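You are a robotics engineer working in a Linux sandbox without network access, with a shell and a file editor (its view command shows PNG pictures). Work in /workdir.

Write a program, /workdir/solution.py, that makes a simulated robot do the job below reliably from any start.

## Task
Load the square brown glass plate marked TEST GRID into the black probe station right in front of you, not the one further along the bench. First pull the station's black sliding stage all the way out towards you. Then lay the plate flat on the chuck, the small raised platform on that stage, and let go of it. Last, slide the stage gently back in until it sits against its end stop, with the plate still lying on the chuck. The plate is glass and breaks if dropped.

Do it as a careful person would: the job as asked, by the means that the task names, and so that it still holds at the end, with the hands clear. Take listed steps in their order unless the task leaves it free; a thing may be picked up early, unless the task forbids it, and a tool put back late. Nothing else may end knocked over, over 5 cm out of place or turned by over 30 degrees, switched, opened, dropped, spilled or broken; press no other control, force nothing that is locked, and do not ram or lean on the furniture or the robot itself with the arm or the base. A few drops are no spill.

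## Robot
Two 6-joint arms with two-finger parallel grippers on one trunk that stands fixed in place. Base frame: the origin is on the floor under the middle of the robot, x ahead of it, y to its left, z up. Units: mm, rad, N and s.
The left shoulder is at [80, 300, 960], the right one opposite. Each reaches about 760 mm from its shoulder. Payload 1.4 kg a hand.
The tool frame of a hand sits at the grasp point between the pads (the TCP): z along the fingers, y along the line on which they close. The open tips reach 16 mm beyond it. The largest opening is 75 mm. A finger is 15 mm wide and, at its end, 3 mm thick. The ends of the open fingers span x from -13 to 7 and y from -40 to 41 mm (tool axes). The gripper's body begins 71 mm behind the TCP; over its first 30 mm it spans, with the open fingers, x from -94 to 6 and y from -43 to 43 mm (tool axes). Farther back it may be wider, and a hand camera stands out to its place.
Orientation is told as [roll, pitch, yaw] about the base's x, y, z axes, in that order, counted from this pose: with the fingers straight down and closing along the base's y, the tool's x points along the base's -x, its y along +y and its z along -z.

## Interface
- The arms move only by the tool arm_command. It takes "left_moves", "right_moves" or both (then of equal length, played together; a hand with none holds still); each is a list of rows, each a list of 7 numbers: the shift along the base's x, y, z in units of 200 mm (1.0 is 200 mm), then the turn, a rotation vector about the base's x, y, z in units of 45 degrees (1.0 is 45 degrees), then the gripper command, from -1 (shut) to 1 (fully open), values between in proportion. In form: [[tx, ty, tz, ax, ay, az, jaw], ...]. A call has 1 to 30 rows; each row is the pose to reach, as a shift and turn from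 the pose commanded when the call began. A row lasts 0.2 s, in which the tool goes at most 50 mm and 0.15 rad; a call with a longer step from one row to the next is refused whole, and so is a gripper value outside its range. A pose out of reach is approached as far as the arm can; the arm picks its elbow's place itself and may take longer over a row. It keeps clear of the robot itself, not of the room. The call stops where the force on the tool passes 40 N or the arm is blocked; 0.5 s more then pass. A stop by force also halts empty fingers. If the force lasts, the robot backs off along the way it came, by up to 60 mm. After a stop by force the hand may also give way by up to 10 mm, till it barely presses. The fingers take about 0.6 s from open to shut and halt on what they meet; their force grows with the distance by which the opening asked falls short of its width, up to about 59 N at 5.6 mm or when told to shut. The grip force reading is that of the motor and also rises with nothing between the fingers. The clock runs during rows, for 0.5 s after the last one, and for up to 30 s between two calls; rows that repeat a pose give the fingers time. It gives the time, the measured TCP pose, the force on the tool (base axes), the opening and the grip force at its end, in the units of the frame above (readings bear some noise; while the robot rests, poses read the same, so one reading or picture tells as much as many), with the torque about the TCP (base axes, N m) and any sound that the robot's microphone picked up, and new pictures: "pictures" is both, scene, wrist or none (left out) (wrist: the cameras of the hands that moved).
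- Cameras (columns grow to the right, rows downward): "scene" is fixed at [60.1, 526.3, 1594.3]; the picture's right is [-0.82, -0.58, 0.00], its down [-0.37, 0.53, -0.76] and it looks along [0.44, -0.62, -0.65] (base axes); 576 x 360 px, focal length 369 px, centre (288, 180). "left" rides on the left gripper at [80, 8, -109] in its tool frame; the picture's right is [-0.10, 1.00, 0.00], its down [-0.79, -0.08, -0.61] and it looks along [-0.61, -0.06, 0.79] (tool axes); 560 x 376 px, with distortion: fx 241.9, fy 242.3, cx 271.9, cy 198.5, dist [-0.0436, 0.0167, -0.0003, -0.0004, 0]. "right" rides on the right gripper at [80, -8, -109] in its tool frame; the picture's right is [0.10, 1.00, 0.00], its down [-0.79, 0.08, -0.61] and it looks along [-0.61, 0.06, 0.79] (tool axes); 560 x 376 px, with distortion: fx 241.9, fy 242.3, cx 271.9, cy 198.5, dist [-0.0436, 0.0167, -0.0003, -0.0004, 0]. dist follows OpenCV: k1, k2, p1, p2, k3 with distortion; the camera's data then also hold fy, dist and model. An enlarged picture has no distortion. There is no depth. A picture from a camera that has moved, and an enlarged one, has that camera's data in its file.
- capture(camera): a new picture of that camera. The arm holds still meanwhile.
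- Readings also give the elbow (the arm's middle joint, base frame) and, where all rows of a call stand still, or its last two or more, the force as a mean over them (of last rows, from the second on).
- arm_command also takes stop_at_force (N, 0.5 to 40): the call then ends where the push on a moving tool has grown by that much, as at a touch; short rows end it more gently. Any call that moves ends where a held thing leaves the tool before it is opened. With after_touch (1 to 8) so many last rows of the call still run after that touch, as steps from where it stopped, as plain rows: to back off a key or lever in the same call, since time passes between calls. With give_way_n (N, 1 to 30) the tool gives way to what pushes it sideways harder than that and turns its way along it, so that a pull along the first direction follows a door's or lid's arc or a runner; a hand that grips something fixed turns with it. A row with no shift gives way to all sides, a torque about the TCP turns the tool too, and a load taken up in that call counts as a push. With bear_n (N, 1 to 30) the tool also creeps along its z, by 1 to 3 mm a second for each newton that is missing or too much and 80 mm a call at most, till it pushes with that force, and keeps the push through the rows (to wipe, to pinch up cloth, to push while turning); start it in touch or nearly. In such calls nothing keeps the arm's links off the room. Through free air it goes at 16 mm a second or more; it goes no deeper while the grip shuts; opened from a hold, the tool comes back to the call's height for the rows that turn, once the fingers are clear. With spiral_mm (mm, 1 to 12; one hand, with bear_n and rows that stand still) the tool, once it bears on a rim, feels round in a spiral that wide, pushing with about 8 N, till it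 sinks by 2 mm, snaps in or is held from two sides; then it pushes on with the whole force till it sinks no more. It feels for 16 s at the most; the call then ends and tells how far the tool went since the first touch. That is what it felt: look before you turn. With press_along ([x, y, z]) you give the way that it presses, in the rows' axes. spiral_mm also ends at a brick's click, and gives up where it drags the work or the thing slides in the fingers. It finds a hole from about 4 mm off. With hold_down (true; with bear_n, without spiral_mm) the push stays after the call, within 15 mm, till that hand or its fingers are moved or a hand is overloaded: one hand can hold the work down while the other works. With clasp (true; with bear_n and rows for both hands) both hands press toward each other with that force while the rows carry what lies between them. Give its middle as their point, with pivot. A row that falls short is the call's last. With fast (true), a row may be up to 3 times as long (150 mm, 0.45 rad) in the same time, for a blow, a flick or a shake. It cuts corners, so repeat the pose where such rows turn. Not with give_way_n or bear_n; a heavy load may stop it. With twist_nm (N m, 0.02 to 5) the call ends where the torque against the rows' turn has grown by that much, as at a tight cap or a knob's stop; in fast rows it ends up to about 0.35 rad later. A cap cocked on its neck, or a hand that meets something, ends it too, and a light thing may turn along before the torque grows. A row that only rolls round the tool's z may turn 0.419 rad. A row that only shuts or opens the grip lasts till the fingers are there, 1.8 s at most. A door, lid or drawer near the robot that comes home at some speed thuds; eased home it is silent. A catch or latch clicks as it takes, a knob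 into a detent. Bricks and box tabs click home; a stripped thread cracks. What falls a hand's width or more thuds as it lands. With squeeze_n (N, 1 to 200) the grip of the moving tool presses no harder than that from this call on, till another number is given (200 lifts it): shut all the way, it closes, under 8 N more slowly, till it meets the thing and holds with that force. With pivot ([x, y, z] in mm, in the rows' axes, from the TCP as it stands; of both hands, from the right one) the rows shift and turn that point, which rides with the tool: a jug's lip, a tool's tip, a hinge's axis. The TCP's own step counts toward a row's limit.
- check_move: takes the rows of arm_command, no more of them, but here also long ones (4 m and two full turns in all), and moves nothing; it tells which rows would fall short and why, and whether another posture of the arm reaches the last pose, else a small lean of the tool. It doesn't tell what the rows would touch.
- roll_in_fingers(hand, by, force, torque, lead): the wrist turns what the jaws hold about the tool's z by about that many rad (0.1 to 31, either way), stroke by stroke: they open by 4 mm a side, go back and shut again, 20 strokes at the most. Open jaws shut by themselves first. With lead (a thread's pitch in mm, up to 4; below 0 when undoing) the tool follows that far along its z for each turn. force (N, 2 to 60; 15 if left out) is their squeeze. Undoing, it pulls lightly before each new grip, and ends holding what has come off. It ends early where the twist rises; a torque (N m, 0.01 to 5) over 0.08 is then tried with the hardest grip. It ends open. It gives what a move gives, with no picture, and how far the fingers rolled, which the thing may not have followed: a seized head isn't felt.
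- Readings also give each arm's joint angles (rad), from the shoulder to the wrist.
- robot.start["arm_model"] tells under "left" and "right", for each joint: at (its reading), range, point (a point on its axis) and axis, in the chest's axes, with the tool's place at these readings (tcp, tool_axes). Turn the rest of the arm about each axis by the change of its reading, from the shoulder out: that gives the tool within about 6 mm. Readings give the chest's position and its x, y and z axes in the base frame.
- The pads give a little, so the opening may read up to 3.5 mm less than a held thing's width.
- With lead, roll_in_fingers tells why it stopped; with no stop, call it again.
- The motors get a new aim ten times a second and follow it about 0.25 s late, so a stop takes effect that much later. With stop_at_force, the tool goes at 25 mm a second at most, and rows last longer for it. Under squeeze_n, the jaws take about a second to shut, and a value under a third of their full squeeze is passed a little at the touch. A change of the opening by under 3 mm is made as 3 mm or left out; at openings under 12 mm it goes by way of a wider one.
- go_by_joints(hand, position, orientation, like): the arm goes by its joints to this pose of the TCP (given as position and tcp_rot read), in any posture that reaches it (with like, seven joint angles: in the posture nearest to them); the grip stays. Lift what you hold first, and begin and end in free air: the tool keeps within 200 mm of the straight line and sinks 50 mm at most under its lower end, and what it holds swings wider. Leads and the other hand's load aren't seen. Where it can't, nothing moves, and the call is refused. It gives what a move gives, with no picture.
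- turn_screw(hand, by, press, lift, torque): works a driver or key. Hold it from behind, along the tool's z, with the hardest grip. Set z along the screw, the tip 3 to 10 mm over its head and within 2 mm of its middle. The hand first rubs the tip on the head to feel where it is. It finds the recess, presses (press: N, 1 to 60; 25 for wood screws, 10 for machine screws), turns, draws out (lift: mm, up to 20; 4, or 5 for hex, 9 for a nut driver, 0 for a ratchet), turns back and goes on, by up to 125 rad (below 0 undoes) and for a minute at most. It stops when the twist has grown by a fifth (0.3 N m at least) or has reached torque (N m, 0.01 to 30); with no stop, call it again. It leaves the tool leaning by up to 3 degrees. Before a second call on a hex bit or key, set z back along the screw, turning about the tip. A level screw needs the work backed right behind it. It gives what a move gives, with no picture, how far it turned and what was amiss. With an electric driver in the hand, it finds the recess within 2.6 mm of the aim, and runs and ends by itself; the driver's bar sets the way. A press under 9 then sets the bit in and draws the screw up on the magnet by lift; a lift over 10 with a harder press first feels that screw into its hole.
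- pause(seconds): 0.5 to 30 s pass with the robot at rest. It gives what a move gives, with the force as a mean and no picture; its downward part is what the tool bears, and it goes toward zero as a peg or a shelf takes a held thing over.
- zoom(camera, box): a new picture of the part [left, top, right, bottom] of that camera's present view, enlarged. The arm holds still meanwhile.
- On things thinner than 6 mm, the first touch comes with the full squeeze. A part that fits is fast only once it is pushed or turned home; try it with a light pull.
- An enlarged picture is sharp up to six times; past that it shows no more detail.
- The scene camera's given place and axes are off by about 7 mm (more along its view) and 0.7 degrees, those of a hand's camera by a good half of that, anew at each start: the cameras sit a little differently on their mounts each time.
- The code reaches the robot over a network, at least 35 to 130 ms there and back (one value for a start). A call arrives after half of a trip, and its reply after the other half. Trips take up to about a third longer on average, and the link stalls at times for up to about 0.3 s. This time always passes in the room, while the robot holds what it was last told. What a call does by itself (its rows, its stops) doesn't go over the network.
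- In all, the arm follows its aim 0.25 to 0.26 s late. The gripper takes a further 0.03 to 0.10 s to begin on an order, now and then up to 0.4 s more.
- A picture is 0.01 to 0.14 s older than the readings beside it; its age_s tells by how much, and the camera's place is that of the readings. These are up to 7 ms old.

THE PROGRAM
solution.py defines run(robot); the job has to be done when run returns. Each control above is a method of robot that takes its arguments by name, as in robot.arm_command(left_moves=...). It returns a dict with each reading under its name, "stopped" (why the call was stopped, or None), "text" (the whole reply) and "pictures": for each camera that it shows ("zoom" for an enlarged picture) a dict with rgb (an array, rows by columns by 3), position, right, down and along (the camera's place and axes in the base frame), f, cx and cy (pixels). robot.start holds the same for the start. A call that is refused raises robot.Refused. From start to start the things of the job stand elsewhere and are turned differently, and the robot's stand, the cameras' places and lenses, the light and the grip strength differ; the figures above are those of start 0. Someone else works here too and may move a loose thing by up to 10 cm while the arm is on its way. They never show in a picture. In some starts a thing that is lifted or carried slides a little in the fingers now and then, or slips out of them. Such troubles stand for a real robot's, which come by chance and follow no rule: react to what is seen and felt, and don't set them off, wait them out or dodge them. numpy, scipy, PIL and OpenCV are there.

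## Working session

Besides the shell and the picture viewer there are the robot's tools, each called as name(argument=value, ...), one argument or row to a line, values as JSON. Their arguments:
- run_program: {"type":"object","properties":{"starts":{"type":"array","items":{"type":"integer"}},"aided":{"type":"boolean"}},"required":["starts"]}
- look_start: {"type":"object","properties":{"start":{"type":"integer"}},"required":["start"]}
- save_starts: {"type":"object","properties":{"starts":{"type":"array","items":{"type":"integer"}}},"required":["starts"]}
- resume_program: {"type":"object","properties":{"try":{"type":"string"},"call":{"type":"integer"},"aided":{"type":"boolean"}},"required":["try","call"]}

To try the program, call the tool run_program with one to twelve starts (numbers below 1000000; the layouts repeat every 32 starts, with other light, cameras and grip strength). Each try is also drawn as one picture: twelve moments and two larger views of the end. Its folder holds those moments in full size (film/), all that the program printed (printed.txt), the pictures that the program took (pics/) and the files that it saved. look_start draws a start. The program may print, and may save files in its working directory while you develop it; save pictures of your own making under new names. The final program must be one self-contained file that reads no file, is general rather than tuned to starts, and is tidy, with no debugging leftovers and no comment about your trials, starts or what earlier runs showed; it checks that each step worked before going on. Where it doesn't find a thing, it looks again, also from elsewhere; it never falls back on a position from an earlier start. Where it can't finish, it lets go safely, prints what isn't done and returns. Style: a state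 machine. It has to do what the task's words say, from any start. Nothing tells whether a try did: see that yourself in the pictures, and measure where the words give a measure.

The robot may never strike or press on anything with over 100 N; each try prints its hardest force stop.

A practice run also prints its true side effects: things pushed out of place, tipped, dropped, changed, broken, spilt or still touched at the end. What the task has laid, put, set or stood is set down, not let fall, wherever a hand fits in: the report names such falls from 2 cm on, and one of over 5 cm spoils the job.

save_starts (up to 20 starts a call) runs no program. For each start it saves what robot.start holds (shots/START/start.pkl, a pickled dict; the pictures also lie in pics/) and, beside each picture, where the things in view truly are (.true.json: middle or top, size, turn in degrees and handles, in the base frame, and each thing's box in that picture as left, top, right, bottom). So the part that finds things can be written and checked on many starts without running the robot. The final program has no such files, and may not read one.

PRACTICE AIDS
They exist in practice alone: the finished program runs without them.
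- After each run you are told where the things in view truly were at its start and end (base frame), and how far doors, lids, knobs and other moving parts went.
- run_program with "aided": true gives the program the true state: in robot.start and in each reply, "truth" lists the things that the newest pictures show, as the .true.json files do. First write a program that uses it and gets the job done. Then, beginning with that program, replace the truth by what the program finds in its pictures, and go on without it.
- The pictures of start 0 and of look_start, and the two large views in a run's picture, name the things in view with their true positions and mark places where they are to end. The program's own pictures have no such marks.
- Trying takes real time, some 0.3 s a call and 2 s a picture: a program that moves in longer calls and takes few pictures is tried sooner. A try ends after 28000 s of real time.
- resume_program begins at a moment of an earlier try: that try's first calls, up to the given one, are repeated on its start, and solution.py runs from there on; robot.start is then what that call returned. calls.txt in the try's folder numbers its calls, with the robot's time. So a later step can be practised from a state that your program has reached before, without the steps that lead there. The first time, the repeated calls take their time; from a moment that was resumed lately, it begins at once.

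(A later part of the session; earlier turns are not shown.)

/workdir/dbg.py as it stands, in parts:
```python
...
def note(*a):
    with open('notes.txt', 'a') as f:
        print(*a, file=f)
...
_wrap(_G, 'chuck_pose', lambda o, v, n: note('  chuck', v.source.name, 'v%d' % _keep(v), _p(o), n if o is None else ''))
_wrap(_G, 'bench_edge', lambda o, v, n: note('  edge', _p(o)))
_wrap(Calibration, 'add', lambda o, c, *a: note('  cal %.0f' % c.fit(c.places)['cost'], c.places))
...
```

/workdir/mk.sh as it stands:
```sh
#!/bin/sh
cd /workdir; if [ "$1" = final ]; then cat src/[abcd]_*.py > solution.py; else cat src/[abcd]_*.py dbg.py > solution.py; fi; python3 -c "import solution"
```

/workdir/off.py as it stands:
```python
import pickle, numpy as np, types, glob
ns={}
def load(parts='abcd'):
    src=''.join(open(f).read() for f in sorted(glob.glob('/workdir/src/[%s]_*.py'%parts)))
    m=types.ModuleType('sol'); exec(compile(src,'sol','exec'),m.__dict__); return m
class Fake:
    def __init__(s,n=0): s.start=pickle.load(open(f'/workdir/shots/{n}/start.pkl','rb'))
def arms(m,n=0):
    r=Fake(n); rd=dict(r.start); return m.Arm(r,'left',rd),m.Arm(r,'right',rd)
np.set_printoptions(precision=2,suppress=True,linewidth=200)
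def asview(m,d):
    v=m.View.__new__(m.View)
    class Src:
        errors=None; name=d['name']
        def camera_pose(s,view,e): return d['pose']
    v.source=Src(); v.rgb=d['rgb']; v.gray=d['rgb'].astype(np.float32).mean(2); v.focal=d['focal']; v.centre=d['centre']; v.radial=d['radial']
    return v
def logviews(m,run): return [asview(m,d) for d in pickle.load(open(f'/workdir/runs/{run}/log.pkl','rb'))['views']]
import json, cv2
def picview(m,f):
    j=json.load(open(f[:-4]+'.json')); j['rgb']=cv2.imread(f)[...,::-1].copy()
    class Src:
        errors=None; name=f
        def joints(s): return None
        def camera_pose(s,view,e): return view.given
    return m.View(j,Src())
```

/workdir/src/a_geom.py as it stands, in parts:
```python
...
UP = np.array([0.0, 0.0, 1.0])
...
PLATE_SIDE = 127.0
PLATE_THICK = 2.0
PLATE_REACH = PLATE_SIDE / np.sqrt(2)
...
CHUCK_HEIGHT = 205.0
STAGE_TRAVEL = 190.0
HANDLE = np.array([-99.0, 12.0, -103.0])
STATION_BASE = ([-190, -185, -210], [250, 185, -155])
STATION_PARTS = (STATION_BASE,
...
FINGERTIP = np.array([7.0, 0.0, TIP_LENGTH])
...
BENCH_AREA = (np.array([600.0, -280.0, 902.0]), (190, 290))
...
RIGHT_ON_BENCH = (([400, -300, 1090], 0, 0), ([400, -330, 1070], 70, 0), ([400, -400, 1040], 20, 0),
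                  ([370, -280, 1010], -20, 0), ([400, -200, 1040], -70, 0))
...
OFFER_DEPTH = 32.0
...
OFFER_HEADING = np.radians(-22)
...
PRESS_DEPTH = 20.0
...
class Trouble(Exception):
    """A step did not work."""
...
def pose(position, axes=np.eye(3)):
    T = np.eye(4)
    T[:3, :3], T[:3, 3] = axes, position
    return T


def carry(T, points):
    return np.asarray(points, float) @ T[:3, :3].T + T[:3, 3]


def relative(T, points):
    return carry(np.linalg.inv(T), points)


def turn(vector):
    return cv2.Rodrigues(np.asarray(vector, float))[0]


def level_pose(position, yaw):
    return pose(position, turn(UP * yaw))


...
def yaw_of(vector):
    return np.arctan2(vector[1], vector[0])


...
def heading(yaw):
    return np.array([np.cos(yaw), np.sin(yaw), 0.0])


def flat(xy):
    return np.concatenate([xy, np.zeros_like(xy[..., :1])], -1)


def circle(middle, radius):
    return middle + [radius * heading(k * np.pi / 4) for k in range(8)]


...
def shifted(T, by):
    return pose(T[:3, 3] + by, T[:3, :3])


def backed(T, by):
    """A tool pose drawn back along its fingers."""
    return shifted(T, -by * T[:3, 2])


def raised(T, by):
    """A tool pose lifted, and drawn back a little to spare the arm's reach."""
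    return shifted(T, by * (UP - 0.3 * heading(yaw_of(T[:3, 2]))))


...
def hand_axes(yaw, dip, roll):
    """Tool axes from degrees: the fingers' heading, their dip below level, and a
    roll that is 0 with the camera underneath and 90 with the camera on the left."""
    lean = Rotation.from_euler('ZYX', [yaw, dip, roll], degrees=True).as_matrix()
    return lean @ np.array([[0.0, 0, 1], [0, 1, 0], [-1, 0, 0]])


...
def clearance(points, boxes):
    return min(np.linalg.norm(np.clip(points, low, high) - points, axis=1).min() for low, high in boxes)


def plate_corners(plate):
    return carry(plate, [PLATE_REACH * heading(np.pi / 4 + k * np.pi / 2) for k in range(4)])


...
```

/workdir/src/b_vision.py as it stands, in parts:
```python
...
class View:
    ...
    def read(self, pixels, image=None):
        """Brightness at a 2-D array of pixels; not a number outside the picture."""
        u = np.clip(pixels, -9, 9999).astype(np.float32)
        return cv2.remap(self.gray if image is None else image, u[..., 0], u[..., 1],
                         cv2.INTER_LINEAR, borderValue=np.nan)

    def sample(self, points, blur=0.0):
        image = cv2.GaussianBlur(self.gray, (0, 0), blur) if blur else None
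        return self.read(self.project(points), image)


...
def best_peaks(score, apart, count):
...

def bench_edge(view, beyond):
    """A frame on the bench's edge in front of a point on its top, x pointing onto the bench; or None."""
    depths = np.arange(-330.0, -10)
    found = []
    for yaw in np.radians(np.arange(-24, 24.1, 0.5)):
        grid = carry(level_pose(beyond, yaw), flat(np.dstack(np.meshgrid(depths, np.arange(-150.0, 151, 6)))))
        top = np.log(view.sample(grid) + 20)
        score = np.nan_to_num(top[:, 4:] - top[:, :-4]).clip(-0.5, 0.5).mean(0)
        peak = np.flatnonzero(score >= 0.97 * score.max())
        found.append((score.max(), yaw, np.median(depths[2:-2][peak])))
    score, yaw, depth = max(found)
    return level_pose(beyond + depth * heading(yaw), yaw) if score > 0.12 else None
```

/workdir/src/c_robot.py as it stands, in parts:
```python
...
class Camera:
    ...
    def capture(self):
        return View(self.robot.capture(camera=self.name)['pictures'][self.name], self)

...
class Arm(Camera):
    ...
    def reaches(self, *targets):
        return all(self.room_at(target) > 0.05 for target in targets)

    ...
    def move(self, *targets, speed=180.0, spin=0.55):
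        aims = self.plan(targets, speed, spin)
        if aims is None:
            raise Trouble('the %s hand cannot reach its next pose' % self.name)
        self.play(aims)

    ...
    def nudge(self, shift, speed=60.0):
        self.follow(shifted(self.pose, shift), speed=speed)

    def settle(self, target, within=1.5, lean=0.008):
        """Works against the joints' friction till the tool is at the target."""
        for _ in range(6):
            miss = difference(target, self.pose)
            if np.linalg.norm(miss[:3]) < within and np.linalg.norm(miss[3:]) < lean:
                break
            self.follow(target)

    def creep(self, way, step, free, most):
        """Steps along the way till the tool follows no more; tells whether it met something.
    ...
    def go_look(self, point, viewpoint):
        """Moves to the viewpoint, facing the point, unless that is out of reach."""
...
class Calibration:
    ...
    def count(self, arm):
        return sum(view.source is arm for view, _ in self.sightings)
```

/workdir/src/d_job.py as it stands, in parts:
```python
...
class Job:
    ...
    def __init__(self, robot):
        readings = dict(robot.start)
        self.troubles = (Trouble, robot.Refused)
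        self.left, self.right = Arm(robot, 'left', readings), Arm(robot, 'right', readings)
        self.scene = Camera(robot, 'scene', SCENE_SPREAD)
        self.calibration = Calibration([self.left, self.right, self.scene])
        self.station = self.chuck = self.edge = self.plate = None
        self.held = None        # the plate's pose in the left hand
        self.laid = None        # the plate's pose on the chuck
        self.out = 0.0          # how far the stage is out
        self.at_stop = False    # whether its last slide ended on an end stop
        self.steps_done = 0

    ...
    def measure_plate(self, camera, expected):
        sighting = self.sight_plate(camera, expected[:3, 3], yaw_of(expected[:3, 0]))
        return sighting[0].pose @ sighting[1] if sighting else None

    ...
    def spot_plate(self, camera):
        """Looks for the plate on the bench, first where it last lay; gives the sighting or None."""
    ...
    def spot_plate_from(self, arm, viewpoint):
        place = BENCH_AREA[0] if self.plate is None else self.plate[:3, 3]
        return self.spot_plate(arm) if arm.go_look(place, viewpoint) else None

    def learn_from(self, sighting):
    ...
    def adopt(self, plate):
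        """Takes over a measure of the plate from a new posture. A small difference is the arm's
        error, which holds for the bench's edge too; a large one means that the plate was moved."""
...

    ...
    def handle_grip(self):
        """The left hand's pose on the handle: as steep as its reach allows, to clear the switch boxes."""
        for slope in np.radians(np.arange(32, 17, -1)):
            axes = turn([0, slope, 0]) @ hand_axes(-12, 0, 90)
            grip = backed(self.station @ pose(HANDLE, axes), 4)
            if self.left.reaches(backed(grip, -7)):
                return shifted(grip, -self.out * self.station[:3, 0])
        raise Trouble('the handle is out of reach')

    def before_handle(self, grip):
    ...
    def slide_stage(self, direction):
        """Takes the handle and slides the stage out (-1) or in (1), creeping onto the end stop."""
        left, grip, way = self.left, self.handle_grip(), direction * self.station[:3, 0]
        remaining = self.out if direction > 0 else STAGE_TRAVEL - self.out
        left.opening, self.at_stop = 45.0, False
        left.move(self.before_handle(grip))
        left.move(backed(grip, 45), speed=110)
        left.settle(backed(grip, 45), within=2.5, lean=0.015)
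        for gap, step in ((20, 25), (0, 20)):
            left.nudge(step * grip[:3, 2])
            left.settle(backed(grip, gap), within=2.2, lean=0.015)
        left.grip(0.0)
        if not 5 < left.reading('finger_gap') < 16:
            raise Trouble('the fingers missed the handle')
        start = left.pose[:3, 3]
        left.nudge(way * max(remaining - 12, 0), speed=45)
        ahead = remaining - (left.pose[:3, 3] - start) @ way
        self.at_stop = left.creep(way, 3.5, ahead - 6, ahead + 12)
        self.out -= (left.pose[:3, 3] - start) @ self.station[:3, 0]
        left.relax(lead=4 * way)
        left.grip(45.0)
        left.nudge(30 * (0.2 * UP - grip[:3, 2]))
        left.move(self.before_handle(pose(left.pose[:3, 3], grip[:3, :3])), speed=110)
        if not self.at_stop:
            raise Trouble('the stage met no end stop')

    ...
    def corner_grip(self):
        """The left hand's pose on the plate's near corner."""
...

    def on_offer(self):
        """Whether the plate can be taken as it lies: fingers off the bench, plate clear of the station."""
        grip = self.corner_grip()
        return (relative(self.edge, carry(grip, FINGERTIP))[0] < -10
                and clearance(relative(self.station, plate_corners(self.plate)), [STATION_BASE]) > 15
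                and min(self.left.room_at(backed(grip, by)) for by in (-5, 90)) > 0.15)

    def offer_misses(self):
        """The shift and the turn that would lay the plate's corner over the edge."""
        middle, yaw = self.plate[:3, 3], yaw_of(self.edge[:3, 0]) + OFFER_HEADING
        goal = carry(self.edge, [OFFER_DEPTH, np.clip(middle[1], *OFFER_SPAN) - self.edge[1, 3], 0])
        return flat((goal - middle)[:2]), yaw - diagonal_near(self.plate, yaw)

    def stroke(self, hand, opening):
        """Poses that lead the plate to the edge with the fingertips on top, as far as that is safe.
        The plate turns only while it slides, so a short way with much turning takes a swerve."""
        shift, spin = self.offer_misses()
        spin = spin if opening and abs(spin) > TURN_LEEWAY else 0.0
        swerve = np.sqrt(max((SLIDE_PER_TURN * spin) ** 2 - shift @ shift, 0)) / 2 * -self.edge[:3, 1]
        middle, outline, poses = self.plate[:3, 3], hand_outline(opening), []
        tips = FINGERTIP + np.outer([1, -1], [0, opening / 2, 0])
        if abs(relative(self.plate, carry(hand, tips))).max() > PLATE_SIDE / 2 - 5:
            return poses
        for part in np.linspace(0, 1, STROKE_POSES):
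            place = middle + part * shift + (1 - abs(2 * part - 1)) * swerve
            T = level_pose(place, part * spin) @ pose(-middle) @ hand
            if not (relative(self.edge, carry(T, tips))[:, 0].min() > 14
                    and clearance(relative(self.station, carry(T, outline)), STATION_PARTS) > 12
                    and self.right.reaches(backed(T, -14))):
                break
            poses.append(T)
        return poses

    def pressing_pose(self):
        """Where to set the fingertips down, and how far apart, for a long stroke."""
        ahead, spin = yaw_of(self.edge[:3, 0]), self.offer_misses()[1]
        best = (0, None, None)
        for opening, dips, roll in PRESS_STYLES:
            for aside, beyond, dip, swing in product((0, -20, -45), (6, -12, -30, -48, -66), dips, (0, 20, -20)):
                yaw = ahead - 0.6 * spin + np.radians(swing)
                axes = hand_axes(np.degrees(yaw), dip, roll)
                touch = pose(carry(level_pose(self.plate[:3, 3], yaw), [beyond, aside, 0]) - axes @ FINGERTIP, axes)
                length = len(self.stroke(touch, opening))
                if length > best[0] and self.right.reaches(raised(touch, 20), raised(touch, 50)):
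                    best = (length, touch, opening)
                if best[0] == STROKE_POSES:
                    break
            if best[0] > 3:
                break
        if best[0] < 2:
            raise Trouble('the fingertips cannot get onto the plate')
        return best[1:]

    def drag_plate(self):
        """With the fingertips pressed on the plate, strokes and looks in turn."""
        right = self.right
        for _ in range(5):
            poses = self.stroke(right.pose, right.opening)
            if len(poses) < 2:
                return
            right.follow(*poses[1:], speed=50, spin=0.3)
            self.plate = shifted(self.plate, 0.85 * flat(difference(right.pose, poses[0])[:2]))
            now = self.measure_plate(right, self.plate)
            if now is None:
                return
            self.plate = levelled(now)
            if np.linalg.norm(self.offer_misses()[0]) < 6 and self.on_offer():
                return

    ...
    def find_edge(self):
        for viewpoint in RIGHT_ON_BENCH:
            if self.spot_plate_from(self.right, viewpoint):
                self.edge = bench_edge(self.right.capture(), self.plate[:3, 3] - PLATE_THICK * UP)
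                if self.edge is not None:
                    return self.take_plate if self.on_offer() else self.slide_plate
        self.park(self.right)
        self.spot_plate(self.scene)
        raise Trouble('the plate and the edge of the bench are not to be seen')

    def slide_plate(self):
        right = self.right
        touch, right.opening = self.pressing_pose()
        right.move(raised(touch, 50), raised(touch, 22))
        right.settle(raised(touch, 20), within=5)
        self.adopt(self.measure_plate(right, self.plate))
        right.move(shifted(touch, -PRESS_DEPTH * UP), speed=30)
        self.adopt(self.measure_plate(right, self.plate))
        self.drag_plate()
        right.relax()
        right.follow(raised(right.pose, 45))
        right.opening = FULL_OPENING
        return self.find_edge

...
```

View /workdir/v/m.png

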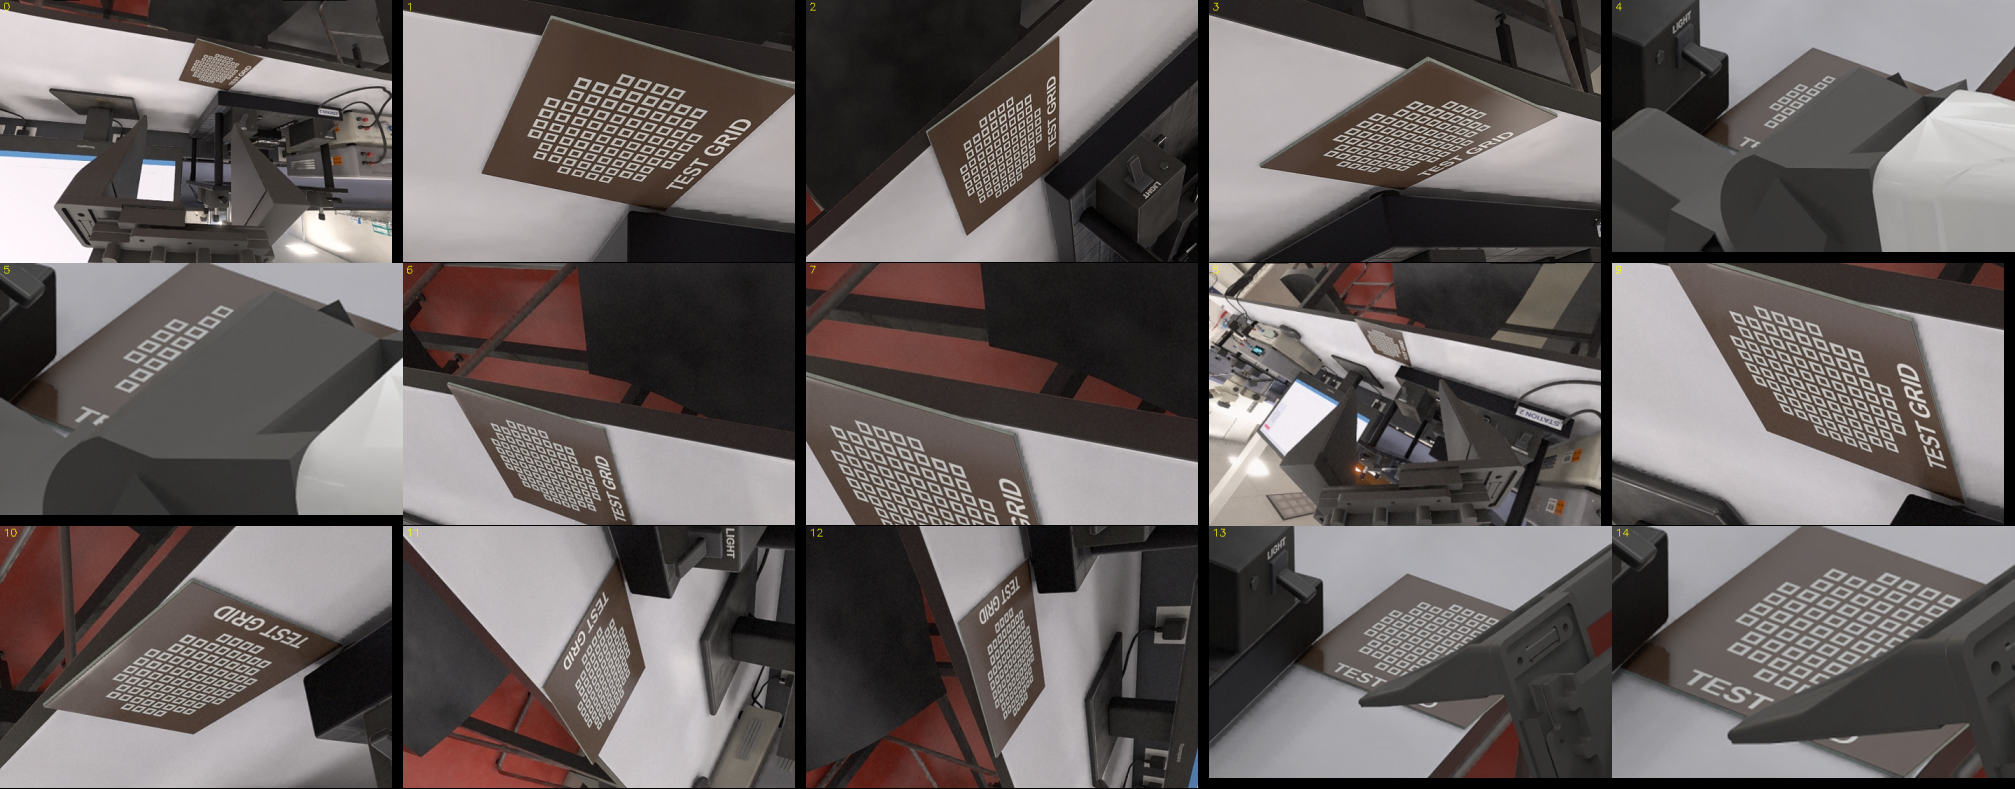

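```bash
cd /workdir && python3 - <<'E'
import re
def sub(f,a,b):
    s=open(f).read(); assert s.count(a)==1,(f,a,s.count(a)); open(f,'w').write(s.replace(a,b))
s=open('src/b_vision.py').read(); i=s.index('def bench_edge')
open('src/b_vision.py','w').write(s[:i]+'''def bench_edge(view, beyond, about):
    """A frame on the bench's edge, x pointing onto the bench, or None. It is sought
    in front of a point on the bench's top, at yaws near the given one."""
    depths = np.arange(-300.0, -10)
    strip = flat(np.dstack(np.meshgrid(depths, np.arange(-150.0, 151, 6))))
    found = []
    for yaw in about + np.radians(np.arange(-8, 8.1, 0.5)):
        top = view.sample(carry(level_pose(beyond, yaw), strip))
        score = np.nan_to_num(top[:, 4:] - top[:, :-4]).mean(0) / np.percentile(np.nan_to_num(top, nan=40), 97)
        peak = np.flatnonzero(score >= 0.97 * score.max())
        found.append((score.max(), yaw, np.median(depths[2:-2][peak])))
    score, yaw, depth = max(found)
    return level_pose(beyond + depth * heading(yaw), yaw) if score > 0.18 else None


''')
sub('src/a_geom.py','''def plate_corners(plate):
    return carry(plate, [PLATE_REACH * heading(np.pi / 4 + k * np.pi / 2) for k in range(4)])
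''','''def plate_outline(plate):
    corners = circle(np.zeros(3), PLATE_REACH)[1::2]
    return carry(plate, np.linspace(corners, np.roll(corners, 1, axis=0), 8).reshape(-1, 3))


def same_edge(A, B):
    offset = np.linalg.inv(A) @ B
    return abs(offset[0, 3]) < 12 and abs(yaw_of(offset[:3, 0])) < 0.06
''')
sub('src/a_geom.py','STAGE_TRAVEL = 190.0\n','STAGE_TRAVEL = 190.0\nSPARE_REACH = 24.0\n')
J='src/d_job.py'
sub(J,'''        self.held = None        # the plate's pose in the left hand
''','''        self.edges_seen = {}    # the bench's edge as each viewpoint showed it
        self.held = None        # the plate's pose in the left hand
''')
sub(J,'''        place = BENCH_AREA[0] if self.plate is None else self.plate[:3, 3]
        return self.spot_plate(arm) if arm.go_look(place, viewpoint) else None
''','''        places = [BENCH_AREA[0]] if self.plate is None else [self.plate[:3, 3], BENCH_AREA[0]]
        return self.spot_plate(arm) if any(arm.go_look(place, viewpoint) for place in places) else None
''')
sub(J,'''        for slope in np.radians(np.arange(32, 17, -1)):
            axes = turn([0, slope, 0]) @ hand_axes(-12, 0, 90)
            grip = backed(self.station @ pose(HANDLE, axes), 4)
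            if self.left.reaches(backed(grip, -7)):
                return shifted(grip, -self.out * self.station[:3, 0])
        raise Trouble('the handle is out of reach')
''','''        inward = self.station[:3, 0]
        for slope in np.radians(np.arange(32, 18, -1)):
            grip = backed(self.station @ pose(HANDLE, turn([0, slope, 0]) @ hand_axes(-12, 0, 90)), 5)
            if self.left.reaches(shifted(grip, SPARE_REACH * inward)):
                break
        return shifted(grip, -self.out * inward)
''')
sub(J,'''        left.nudge(way * max(remaining - 12, 0), speed=45)
        ahead = remaining - (left.pose[:3, 3] - start) @ way
        self.at_stop = left.creep(way, 3.5, ahead - 6, ahead + 12)
        self.out -= (left.pose[:3, 3] - start) @ self.station[:3, 0]
''','''        try:
            left.nudge(way * max(remaining - 12, 0), speed=45)
            ahead = remaining - (left.pose[:3, 3] - start) @ way
            self.at_stop = left.creep(way, 3.5, ahead - 6, ahead + 12)
        finally:
            self.out -= (left.pose[:3, 3] - start) @ self.station[:3, 0]
''')
sub(J,'''    def on_offer(self):
        """Whether the plate can be taken as it lies: fingers off the bench, plate clear of the station."""
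        grip = self.corner_grip()
        return (relative(self.edge, carry(grip, FINGERTIP))[0] < -10
                and clearance(relative(self.station, plate_corners(self.plate)), [STATION_BASE]) > 15
''','''    def by_station(self):
        """Whether the plate lies under the station's base or close to it."""
        return clearance(relative(self.station, plate_outline(self.plate)), [STATION_BASE]) < 12

    def on_offer(self):
        """Whether the plate can be taken as it lies: fingers off the bench, plate clear of the station."""
        grip = self.corner_grip()
        return (relative(self.edge, carry(grip, FINGERTIP))[0] < -10 and not self.by_station()
''')
sub(J,'''        """The shift and the turn that would lay the plate's corner over the edge."""
        middle, yaw = self.plate[:3, 3], yaw_of(self.edge[:3, 0]) + OFFER_HEADING
''','''        """The shift and the turn that would lay the plate's corner over the edge.
        A plate by the station first comes straight out, past the station's feet."""
        middle, yaw = self.plate[:3, 3], yaw_of(self.edge[:3, 0]) + OFFER_HEADING
        too_deep = relative(self.edge, middle)[0] - OFFER_DEPTH
        if too_deep > 12 and self.by_station():
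            return -too_deep * self.edge[:3, 0], 0.0
''')
sub(J,'''    def stroke(self, hand, opening):
        """Poses that lead the plate to the edge with the fingertips on top, as far as that is safe.
        The plate turns only while it slides, so a short way with much turning takes a swerve."""
''','''    def stroke(self, hand, opening, spare=0.0):
        """Poses that lead the plate to the edge with the fingertips on top, as far as that is safe
        with this much to spare. The plate turns only while it slides, so a short way with much
        turning takes a swerve."""
''')
sub(J,"max() > PLATE_SIDE / 2 - 5:","max() > PLATE_SIDE / 2 - 3 - spare:")
sub(J,"[:, 0].min() > 14\n","[:, 0].min() > 12 + spare\n")
sub(J,"STATION_PARTS) > 12\n","STATION_PARTS) > 6 + spare\n")
sub(J,"self.right.reaches(backed(T, -14))","self.right.reaches(backed(T, -10 - spare))")
sub(J,"len(self.stroke(touch, opening))","len(self.stroke(touch, opening, spare=8))")
sub(J,"        for _ in range(5):\n            poses = self.stroke","        for _ in range(7):\n            poses = self.stroke")
sub(J,'''        for viewpoint in RIGHT_ON_BENCH:
            if self.spot_plate_from(self.right, viewpoint):
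                self.edge = bench_edge(self.right.capture(), self.plate[:3, 3] - PLATE_THICK * UP)
                if self.edge is not None:
                    return self.take_plate if self.on_offer() else self.slide_plate
''','''        """The edge is trusted only where a second viewpoint has shown it in the same place."""
        for k, viewpoint in enumerate(RIGHT_ON_BENCH):
            if not self.spot_plate_from(self.right, viewpoint):
                continue
            on_bench = self.plate[:3, 3] - PLATE_THICK * UP
            edge = bench_edge(self.right.capture(), on_bench, yaw_of(self.station[:3, 0]))
            if edge is None:
                continue
            self.edges_seen[k] = edge
            if sum(same_edge(edge, other) for other in self.edges_seen.values()) > 1:
                self.edge = edge
                return self.take_plate if self.on_offer() else self.slide_plate
''')
sub(J,'''        right.move(raised(touch, 50), raised(touch, 22))
        right.settle(raised(touch, 20), within=5)
        self.adopt(self.measure_plate(right, self.plate))
        right.move(shifted(touch, -PRESS_DEPTH * UP), speed=30)
''','''        hover = raised(touch, 20)
        right.move(raised(touch, 50), hover)
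        right.settle(hover, within=5)
        self.adopt(self.measure_plate(right, self.plate))
        right.move(shifted(hover, -(20 + PRESS_DEPTH) * UP), speed=30)
''')
sub('dbg.py',"lambda o, v, n: note('  edge'","lambda o, v, *n: note('  edge'")
E
cat > t29.py <<'E'
from off import *
m=load()
for d in sorted(glob.glob('runs/01[3-6]_*')):
    try: L=open(d+'/notes.txt').read().split('\n'); V=logviews(m,d[5:])
    except Exception as e: continue
    cnt=0
    for i,l in enumerate(L):
        if l.startswith('  edge') and L[i-1].startswith('  capture'):
            cnt+=1
            if cnt>3: break
            v=V[int(L[i-1].split('v')[-1])]
            pl=[x for x in L[:i] if x.startswith('  plate') and 'None' not in x][-1]
            p=np.array([float(x) for x in pl.split('[')[1].split(']')[0].split()])-[0,0,2]
            depths=np.arange(-300.,-10); S=[]
            yaws=np.arange(-8,8.1,.5)
            for yaw in np.radians(yaws):
                top=v.sample(m.carry(m.level_pose(p,yaw),m.flat(np.dstack(np.meshgrid(depths,np.arange(-150.,151,6))))))
                S.append(np.nan_to_num(top[:, 4:] - top[:, :-4]).mean(0) / np.percentile(np.nan_to_num(top, nan=40), 97))
            S=np.array(S,np.float32)
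            print(d,m.bench_edge(v,p,0.)[:3,3],[(yaws[r],round(p[0]+depths[2+c]),round(float(s),2)) for r,c,s in m.best_peaks(S,16,3)])
E
python3 t29.py | sed 's/np.float64//g'; ./mk.sh
```

```text
runs/013_start13 [ 441.41 -232.13  902.5 ] [((-0.5), 441, 0.48), ((-7.5), 424, 0.09), ((7.0), 458, 0.07)]
runs/014_start22 [ 466.92 -260.21  902.7 ] [((2.5), 467, 0.45), ((-5.0), 450, 0.09), ((-6.0), 473, 0.07)]
runs/015_start22 [ 462.22 -269.89  903.8 ] [((1.0), 462, 0.45), ((-6.0), 445, 0.08), ((-7.5), 468, 0.07)]
runs/016_start5 [ 488.9  -218.51  902.5 ] [((0.5), 489, 0.51), ((-8.0), 504, 0.12), ((8.0), 506, 0.11)]
runs/016_start5 [ 489.5 -229.4  903.8] [((0.0), 490, 0.51), ((-8.0), 506, 0.12), ((8.0), 472, 0.1)]
runs/016_start6 [ 492.6 -127.7  898.8] [((0.0), 493, 0.52), ((-8.0), 365, 0.18), ((-7.5), 510, 0.08)]
runs/016_start6 [ 493.7  -128.06  898.5 ] [((-0.5), 494, 0.55), ((-8.0), 367, 0.18), ((7.5), 476, 0.08)]
runs/016_start6 [ 493.6  -127.03  899.1 ] [((-0.5), 494, 0.56), ((-8.0), 368, 0.19), ((-8.0), 511, 0.12)]
runs/016_start7 [ 504.21 -335.44  898.7 ] [((0.5), 504, 0.78), ((8.0), 485, 0.09), ((-8.0), 514, 0.08)]
runs/016_start7 [ 504.3  -405.72  898.7 ] [((0.5), 505, 0.78), ((-8.0), 501, 0.08), ((7.5), 488, 0.08)]
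runs/016_start7 [ 503.9 -249.8  899.8] [((0.0), 504, 0.4), ((7.5), 487, 0.13), ((-7.5), 485, 0.11)]
```

```bash
cd /workdir && sed -i 's/if score > 0.18 else None/if score > 0.25 else None/' src/b_vision.py && ./mk.sh
```

```text
(no output)
```

run_program(
  starts=[5,6,7],
)

```text
start 5: the program ran to its end; ended at 336 s after 263 calls; force stops 2, the hardest at 40 N; side effects: none; picture: runs/017_start5/film.png
truly, at the start (base frame, mm): probe station 2 stage middle [809.0, -10.0, 1009.0], slid to 0.0 (shut 0.0, open 190.0); photomask middle [558.0, -222.0, 901.0], turned 173.0 degrees; probe station 2 chuck top [810.0, -10.0, 1105.0], turned -90.0 degrees; breakdown tester lead middle [561.0, 167.0, 918.0]; breakdown tester range knob middle [613.0, 300.0, 947.0], turned to 0.0 degrees (shut 0.0, open 180.0); ohmmeter lead middle [578.0, 198.0, 981.0]; breakdown tester run button middle [620.0, 348.0, 952.0], slid to -0.0 (shut 0.0, open 4.0); ohmmeter range knob middle [618.0, 300.0, 1047.0], turned to 0.0 degrees (shut 0.0, open 180.0); probe station 2 ring light switch middle [607.0, -137.0, 977.0], turned to -0.0 degrees (shut 0.0, open 50.0); ohmmeter run button middle [625.0, 348.0, 1052.0], slid to -0.0 (shut 0.0, open 4.0); breakdown tester power switch middle [612.0, 492.0, 944.0], turned to -0.0 degrees (shut 0.0, open 50.0); ohmmeter power switch middle [617.0, 492.0, 1044.0], turned to -0.0 degrees (shut 0.0, open 50.0); breakdown tester middle [760.0, 360.0, 950.0], turned -90.0 degrees; ohmmeter middle [765.0, 360.0, 1050.0], turned -90.0 degrees; lab stool middle [620.0, -180.0, 333.0], turned -110.0 degrees
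truly, at the end (base frame, mm): probe station 2 stage middle [808.0, -10.0, 1009.0], slid to 1.3 (shut 0.0, open 190.0); photomask middle [808.0, -9.0, 1106.0], turned -175.0 degrees; probe station 2 chuck top [809.0, -10.0, 1105.0], turned -90.0 degrees; ohmmeter lead middle [578.0, 198.0, 981.0]; ohmmeter range knob middle [618.0, 300.0, 1047.0], turned to 0.0 degrees (shut 0.0, open 180.0); breakdown tester lead middle [561.0, 167.0, 918.0]; probe station 2 vacuum switch middle [607.0, 115.0, 977.0], turned to -0.0 degrees (shut 0.0, open 50.0); ohmmeter run button middle [625.0, 348.0, 1052.0], slid to -0.0 (shut 0.0, open 4.0); breakdown tester range knob middle [613.0, 300.0, 947.0], turned to 0.0 degrees (shut 0.0, open 180.0); breakdown tester run button middle [620.0, 348.0, 952.0], slid to -0.0 (shut 0.0, open 4.0); ohmmeter power switch middle [617.0, 492.0, 1044.0], turned to -0.0 degrees (shut 0.0, open 50.0); computer mouse middle [620.0, -790.0, 919.0], turned -10.0 degrees; breakdown tester power switch middle [612.0, 492.0, 944.0], turned to -0.0 degrees (shut 0.0, open 50.0); probe station 2 ring light switch middle [607.0, -137.0, 977.0], turned to -0.0 degrees (shut 0.0, open 50.0); ohmmeter middle [765.0, 360.0, 1050.0], turned -90.0 degrees
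truly, parts that move: probe station 2 stage slides from 0 (shut) to 190 (open) mm: 0 at the start, 0 to 190 on the way, 1.3 at the end; breakdown tester range knob turns from 0 (shut) to 180 (open) degrees: 0 at the start, 0 to 0 on the way, 0 at the end; breakdown tester run button slides from 0 (shut) to 4 (open) mm: -0 at the start, -0 to -0 on the way, -0 at the end; ohmmeter range knob turns from 0 (shut) to 180 (open) degrees: 0 at the start, 0 to 0 on the way, 0 at the end; probe station 2 ring light switch turns from 0 (shut) to 50 (open) degrees: -0 at the start, -0 to -0 on the way, -0 at the end; ohmmeter run button slides from 0 (shut) to 4 (open) mm: -0 at the start, -0 to -0 on the way, -0 at the end; breakdown tester power switch turns from 0 (shut) to 50 (open) degrees: -0 at the start, -0 to -0 on the way, -0 at the end; ohmmeter power switch turns from 0 (shut) to 50 (open) degrees: -0 at the start, -0 to -0 on the way, -0 at the end
push_stage: the left hand cannot reach its next pose
push_stage: the left hand was stopped: stopped in row 3 (left hand): the arm was blocked (hand on something outside); the commanded pose is now the measured one
push_stage: the left hand was stopped: stopped in row 2 (left hand): the force on the tool passed its limit at 40 N (the readings are from after the stop); the commanded pose is now the measured one
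push_stage: the left hand was stopped: stopped in row 7 (left hand): the force on the tool passed its limit at 40 N (the readings are from after the stop); the commanded pose is now the measured one
Not done: slide the stage home

start 6: the program ran to its end; ended at 341 s after 281 calls; force stops 0; side effects: none; picture: runs/017_start6/film.png
truly, at the start (base frame, mm): probe station 2 stage middle [809.0, 40.0, 1009.0], slid to 0.0 (shut 0.0, open 190.0); photomask middle [558.0, -126.0, 901.0], turned 75.0 degrees; probe station 2 chuck top [810.0, 40.0, 1105.0], turned -90.0 degrees; breakdown tester lead middle [561.0, 217.0, 918.0]; ohmmeter lead middle [578.0, 248.0, 981.0]; breakdown tester range knob middle [613.0, 350.0, 947.0], turned to 0.0 degrees (shut 0.0, open 180.0); breakdown tester run button middle [620.0, 398.0, 952.0], slid to -0.0 (shut 0.0, open 4.0); probe station 2 vacuum switch middle [607.0, 165.0, 977.0], turned to -0.0 degrees (shut 0.0, open 50.0); ohmmeter range knob middle [618.0, 350.0, 1047.0], turned to 0.0 degrees (shut 0.0, open 180.0); ohmmeter run button middle [625.0, 398.0, 1052.0], slid to -0.0 (shut 0.0, open 4.0); probe station 2 ring light switch middle [607.0, -87.0, 977.0], turned to -0.0 degrees (shut 0.0, open 50.0); breakdown tester power switch middle [612.0, 542.0, 944.0], turned to -0.0 degrees (shut 0.0, open 50.0); ohmmeter power switch middle [617.0, 542.0, 1044.0], turned to -0.0 degrees (shut 0.0, open 50.0); breakdown tester middle [760.0, 410.0, 950.0], turned -90.0 degrees; ohmmeter middle [765.0, 410.0, 1050.0], turned -90.0 degrees; lab stool middle [620.0, -130.0, 333.0], turned -110.0 degrees
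truly, at the end (base frame, mm): probe station 2 stage middle [619.0, 40.0, 1009.0], slid to 190.0 (shut 0.0, open 190.0); photomask middle [543.0, -248.0, 901.0], turned 106.0 degrees; probe station 2 chuck top [620.0, 40.0, 1105.0], turned -90.0 degrees; ohmmeter lead middle [578.0, 248.0, 981.0]; breakdown tester lead middle [561.0, 217.0, 918.0]; probe station 2 vacuum switch middle [607.0, 165.0, 977.0], turned to -0.0 degrees (shut 0.0, open 50.0); ohmmeter range knob middle [618.0, 350.0, 1047.0], turned to 0.0 degrees (shut 0.0, open 180.0); ohmmeter run button middle [625.0, 398.0, 1052.0], slid to -0.0 (shut 0.0, open 4.0); breakdown tester range knob middle [613.0, 350.0, 947.0], turned to 0.0 degrees (shut 0.0, open 180.0); breakdown tester run button middle [620.0, 398.0, 952.0], slid to -0.0 (shut 0.0, open 4.0); computer mouse middle [620.0, -740.0, 919.0], turned -10.0 degrees; probe station 2 ring light switch middle [607.0, -87.0, 977.0], turned to -0.0 degrees (shut 0.0, open 50.0); capacitance meter power switch middle [612.0, -833.0, 944.0], turned to -0.0 degrees (shut 0.0, open 50.0); ohmmeter power switch middle [617.0, 542.0, 1044.0], turned to -0.0 degrees (shut 0.0, open 50.0)
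truly, parts that move: probe station 2 stage slides from 0 (shut) to 190 (open) mm: 0 at the start, 0 to 190 on the way, 190 at the end; breakdown tester range knob turns from 0 (shut) to 180 (open) degrees: 0 at the start, 0 to 0 on the way, 0 at the end; breakdown tester run button slides from 0 (shut) to 4 (open) mm: -0 at the start, -0 to -0 on the way, -0 at the end; probe station 2 vacuum switch turns from 0 (shut) to 50 (open) degrees: -0 at the start, -0 to -0 on the way, -0 at the end; ohmmeter range knob turns from 0 (shut) to 180 (open) degrees: 0 at the start, 0 to 0 on the way, 0 at the end; ohmmeter run button slides from 0 (shut) to 4 (open) mm: -0 at the start, -0 to -0 on the way, -0 at the end; probe station 2 ring light switch turns from 0 (shut) to 50 (open) degrees: -0 at the start, -0 to -0 on the way, -0 at the end; breakdown tester power switch turns from 0 (shut) to 50 (open) degrees: -0 at the start, -0 to -0 on the way, -0 at the end
Not done: lay the plate on the chuck; slide the stage home

start 7: the program ran to its end; ended at 232 s after 183 calls; force stops 0; side effects: none; picture: runs/017_start7/film.png
truly, at the start (base frame, mm): probe station 2 stage middle [809.0, 40.0, 1009.0], slid to 0.0 (shut 0.0, open 190.0); photomask middle [640.0, -337.0, 901.0], turned -74.0 degrees; probe station 2 chuck top [810.0, 40.0, 1105.0], turned -90.0 degrees; breakdown tester lead middle [561.0, 217.0, 918.0]; ohmmeter lead middle [578.0, 248.0, 981.0]; breakdown tester range knob middle [613.0, 350.0, 947.0], turned to 0.0 degrees (shut 0.0, open 180.0); breakdown tester run button middle [620.0, 398.0, 952.0], slid to -0.0 (shut 0.0, open 4.0); ohmmeter range knob middle [618.0, 350.0, 1047.0], turned to 0.0 degrees (shut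 0.0, open 180.0); ohmmeter run button middle [625.0, 398.0, 1052.0], slid to -0.0 (shut 0.0, open 4.0); probe station 2 ring light switch middle [607.0, -87.0, 977.0], turned to -0.0 degrees (shut 0.0, open 50.0); breakdown tester power switch middle [612.0, 542.0, 944.0], turned to -0.0 degrees (shut 0.0, open 50.0); ohmmeter power switch middle [617.0, 542.0, 1044.0], turned to -0.0 degrees (shut 0.0, open 50.0); breakdown tester middle [760.0, 410.0, 950.0], turned -90.0 degrees; ohmmeter middle [765.0, 410.0, 1050.0], turned -90.0 degrees
truly, at the end (base frame, mm): probe station 2 stage middle [809.0, 40.0, 1009.0], slid to -0.0 (shut 0.0, open 190.0); photomask middle [808.0, 38.0, 1106.0], turned -85.0 degrees; probe station 2 chuck top [810.0, 40.0, 1105.0], turned -90.0 degrees; ohmmeter lead middle [578.0, 248.0, 981.0]; breakdown tester lead middle [561.0, 217.0, 918.0]; probe station 2 vacuum switch middle [607.0, 165.0, 977.0], turned to -0.0 degrees (shut 0.0, open 50.0); ohmmeter range knob middle [618.0, 350.0, 1047.0], turned to 0.0 degrees (shut 0.0, open 180.0); ohmmeter run button middle [625.0, 398.0, 1052.0], slid to -0.0 (shut 0.0, open 4.0); breakdown tester range knob middle [613.0, 350.0, 947.0], turned to 0.0 degrees (shut 0.0, open 180.0); breakdown tester run button middle [620.0, 398.0, 952.0], slid to -0.0 (shut 0.0, open 4.0); computer mouse middle [620.0, -740.0, 919.0], turned -10.0 degrees; probe station 2 ring light switch middle [607.0, -87.0, 977.0], turned to -0.0 degrees (shut 0.0, open 50.0); capacitance meter power switch middle [612.0, -833.0, 944.0], turned to -0.0 degrees (shut 0.0, open 50.0)
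truly, parts that move: probe station 2 stage slides from 0 (shut) to 190 (open) mm: 0 at the start, 0 to 190 on the way, -0 at the end; breakdown tester range knob turns from 0 (shut) to 180 (open) degrees: 0 at the start, 0 to 0 on the way, 0 at the end; breakdown tester run button slides from 0 (shut) to 4 (open) mm: -0 at the start, -0 to -0 on the way, -0 at the end; ohmmeter range knob turns from 0 (shut) to 180 (open) degrees: 0 at the start, 0 to 0 on the way, 0 at the end; ohmmeter run button slides from 0 (shut) to 4 (open) mm: -0 at the start, -0 to -0 on the way, -0 at the end; probe station 2 ring light switch turns from 0 (shut) to 50 (open) degrees: -0 at the start, -0 to -0 on the way, -0 at the end; breakdown tester power switch turns from 0 (shut) to 50 (open) degrees: -0 at the start, -0 to -0 on the way, -0 at the end; ohmmeter power switch turns from 0 (shut) to 50 (open) degrees: -0 at the start, -0 to -0 on the way, -0 at the end
Done.
```

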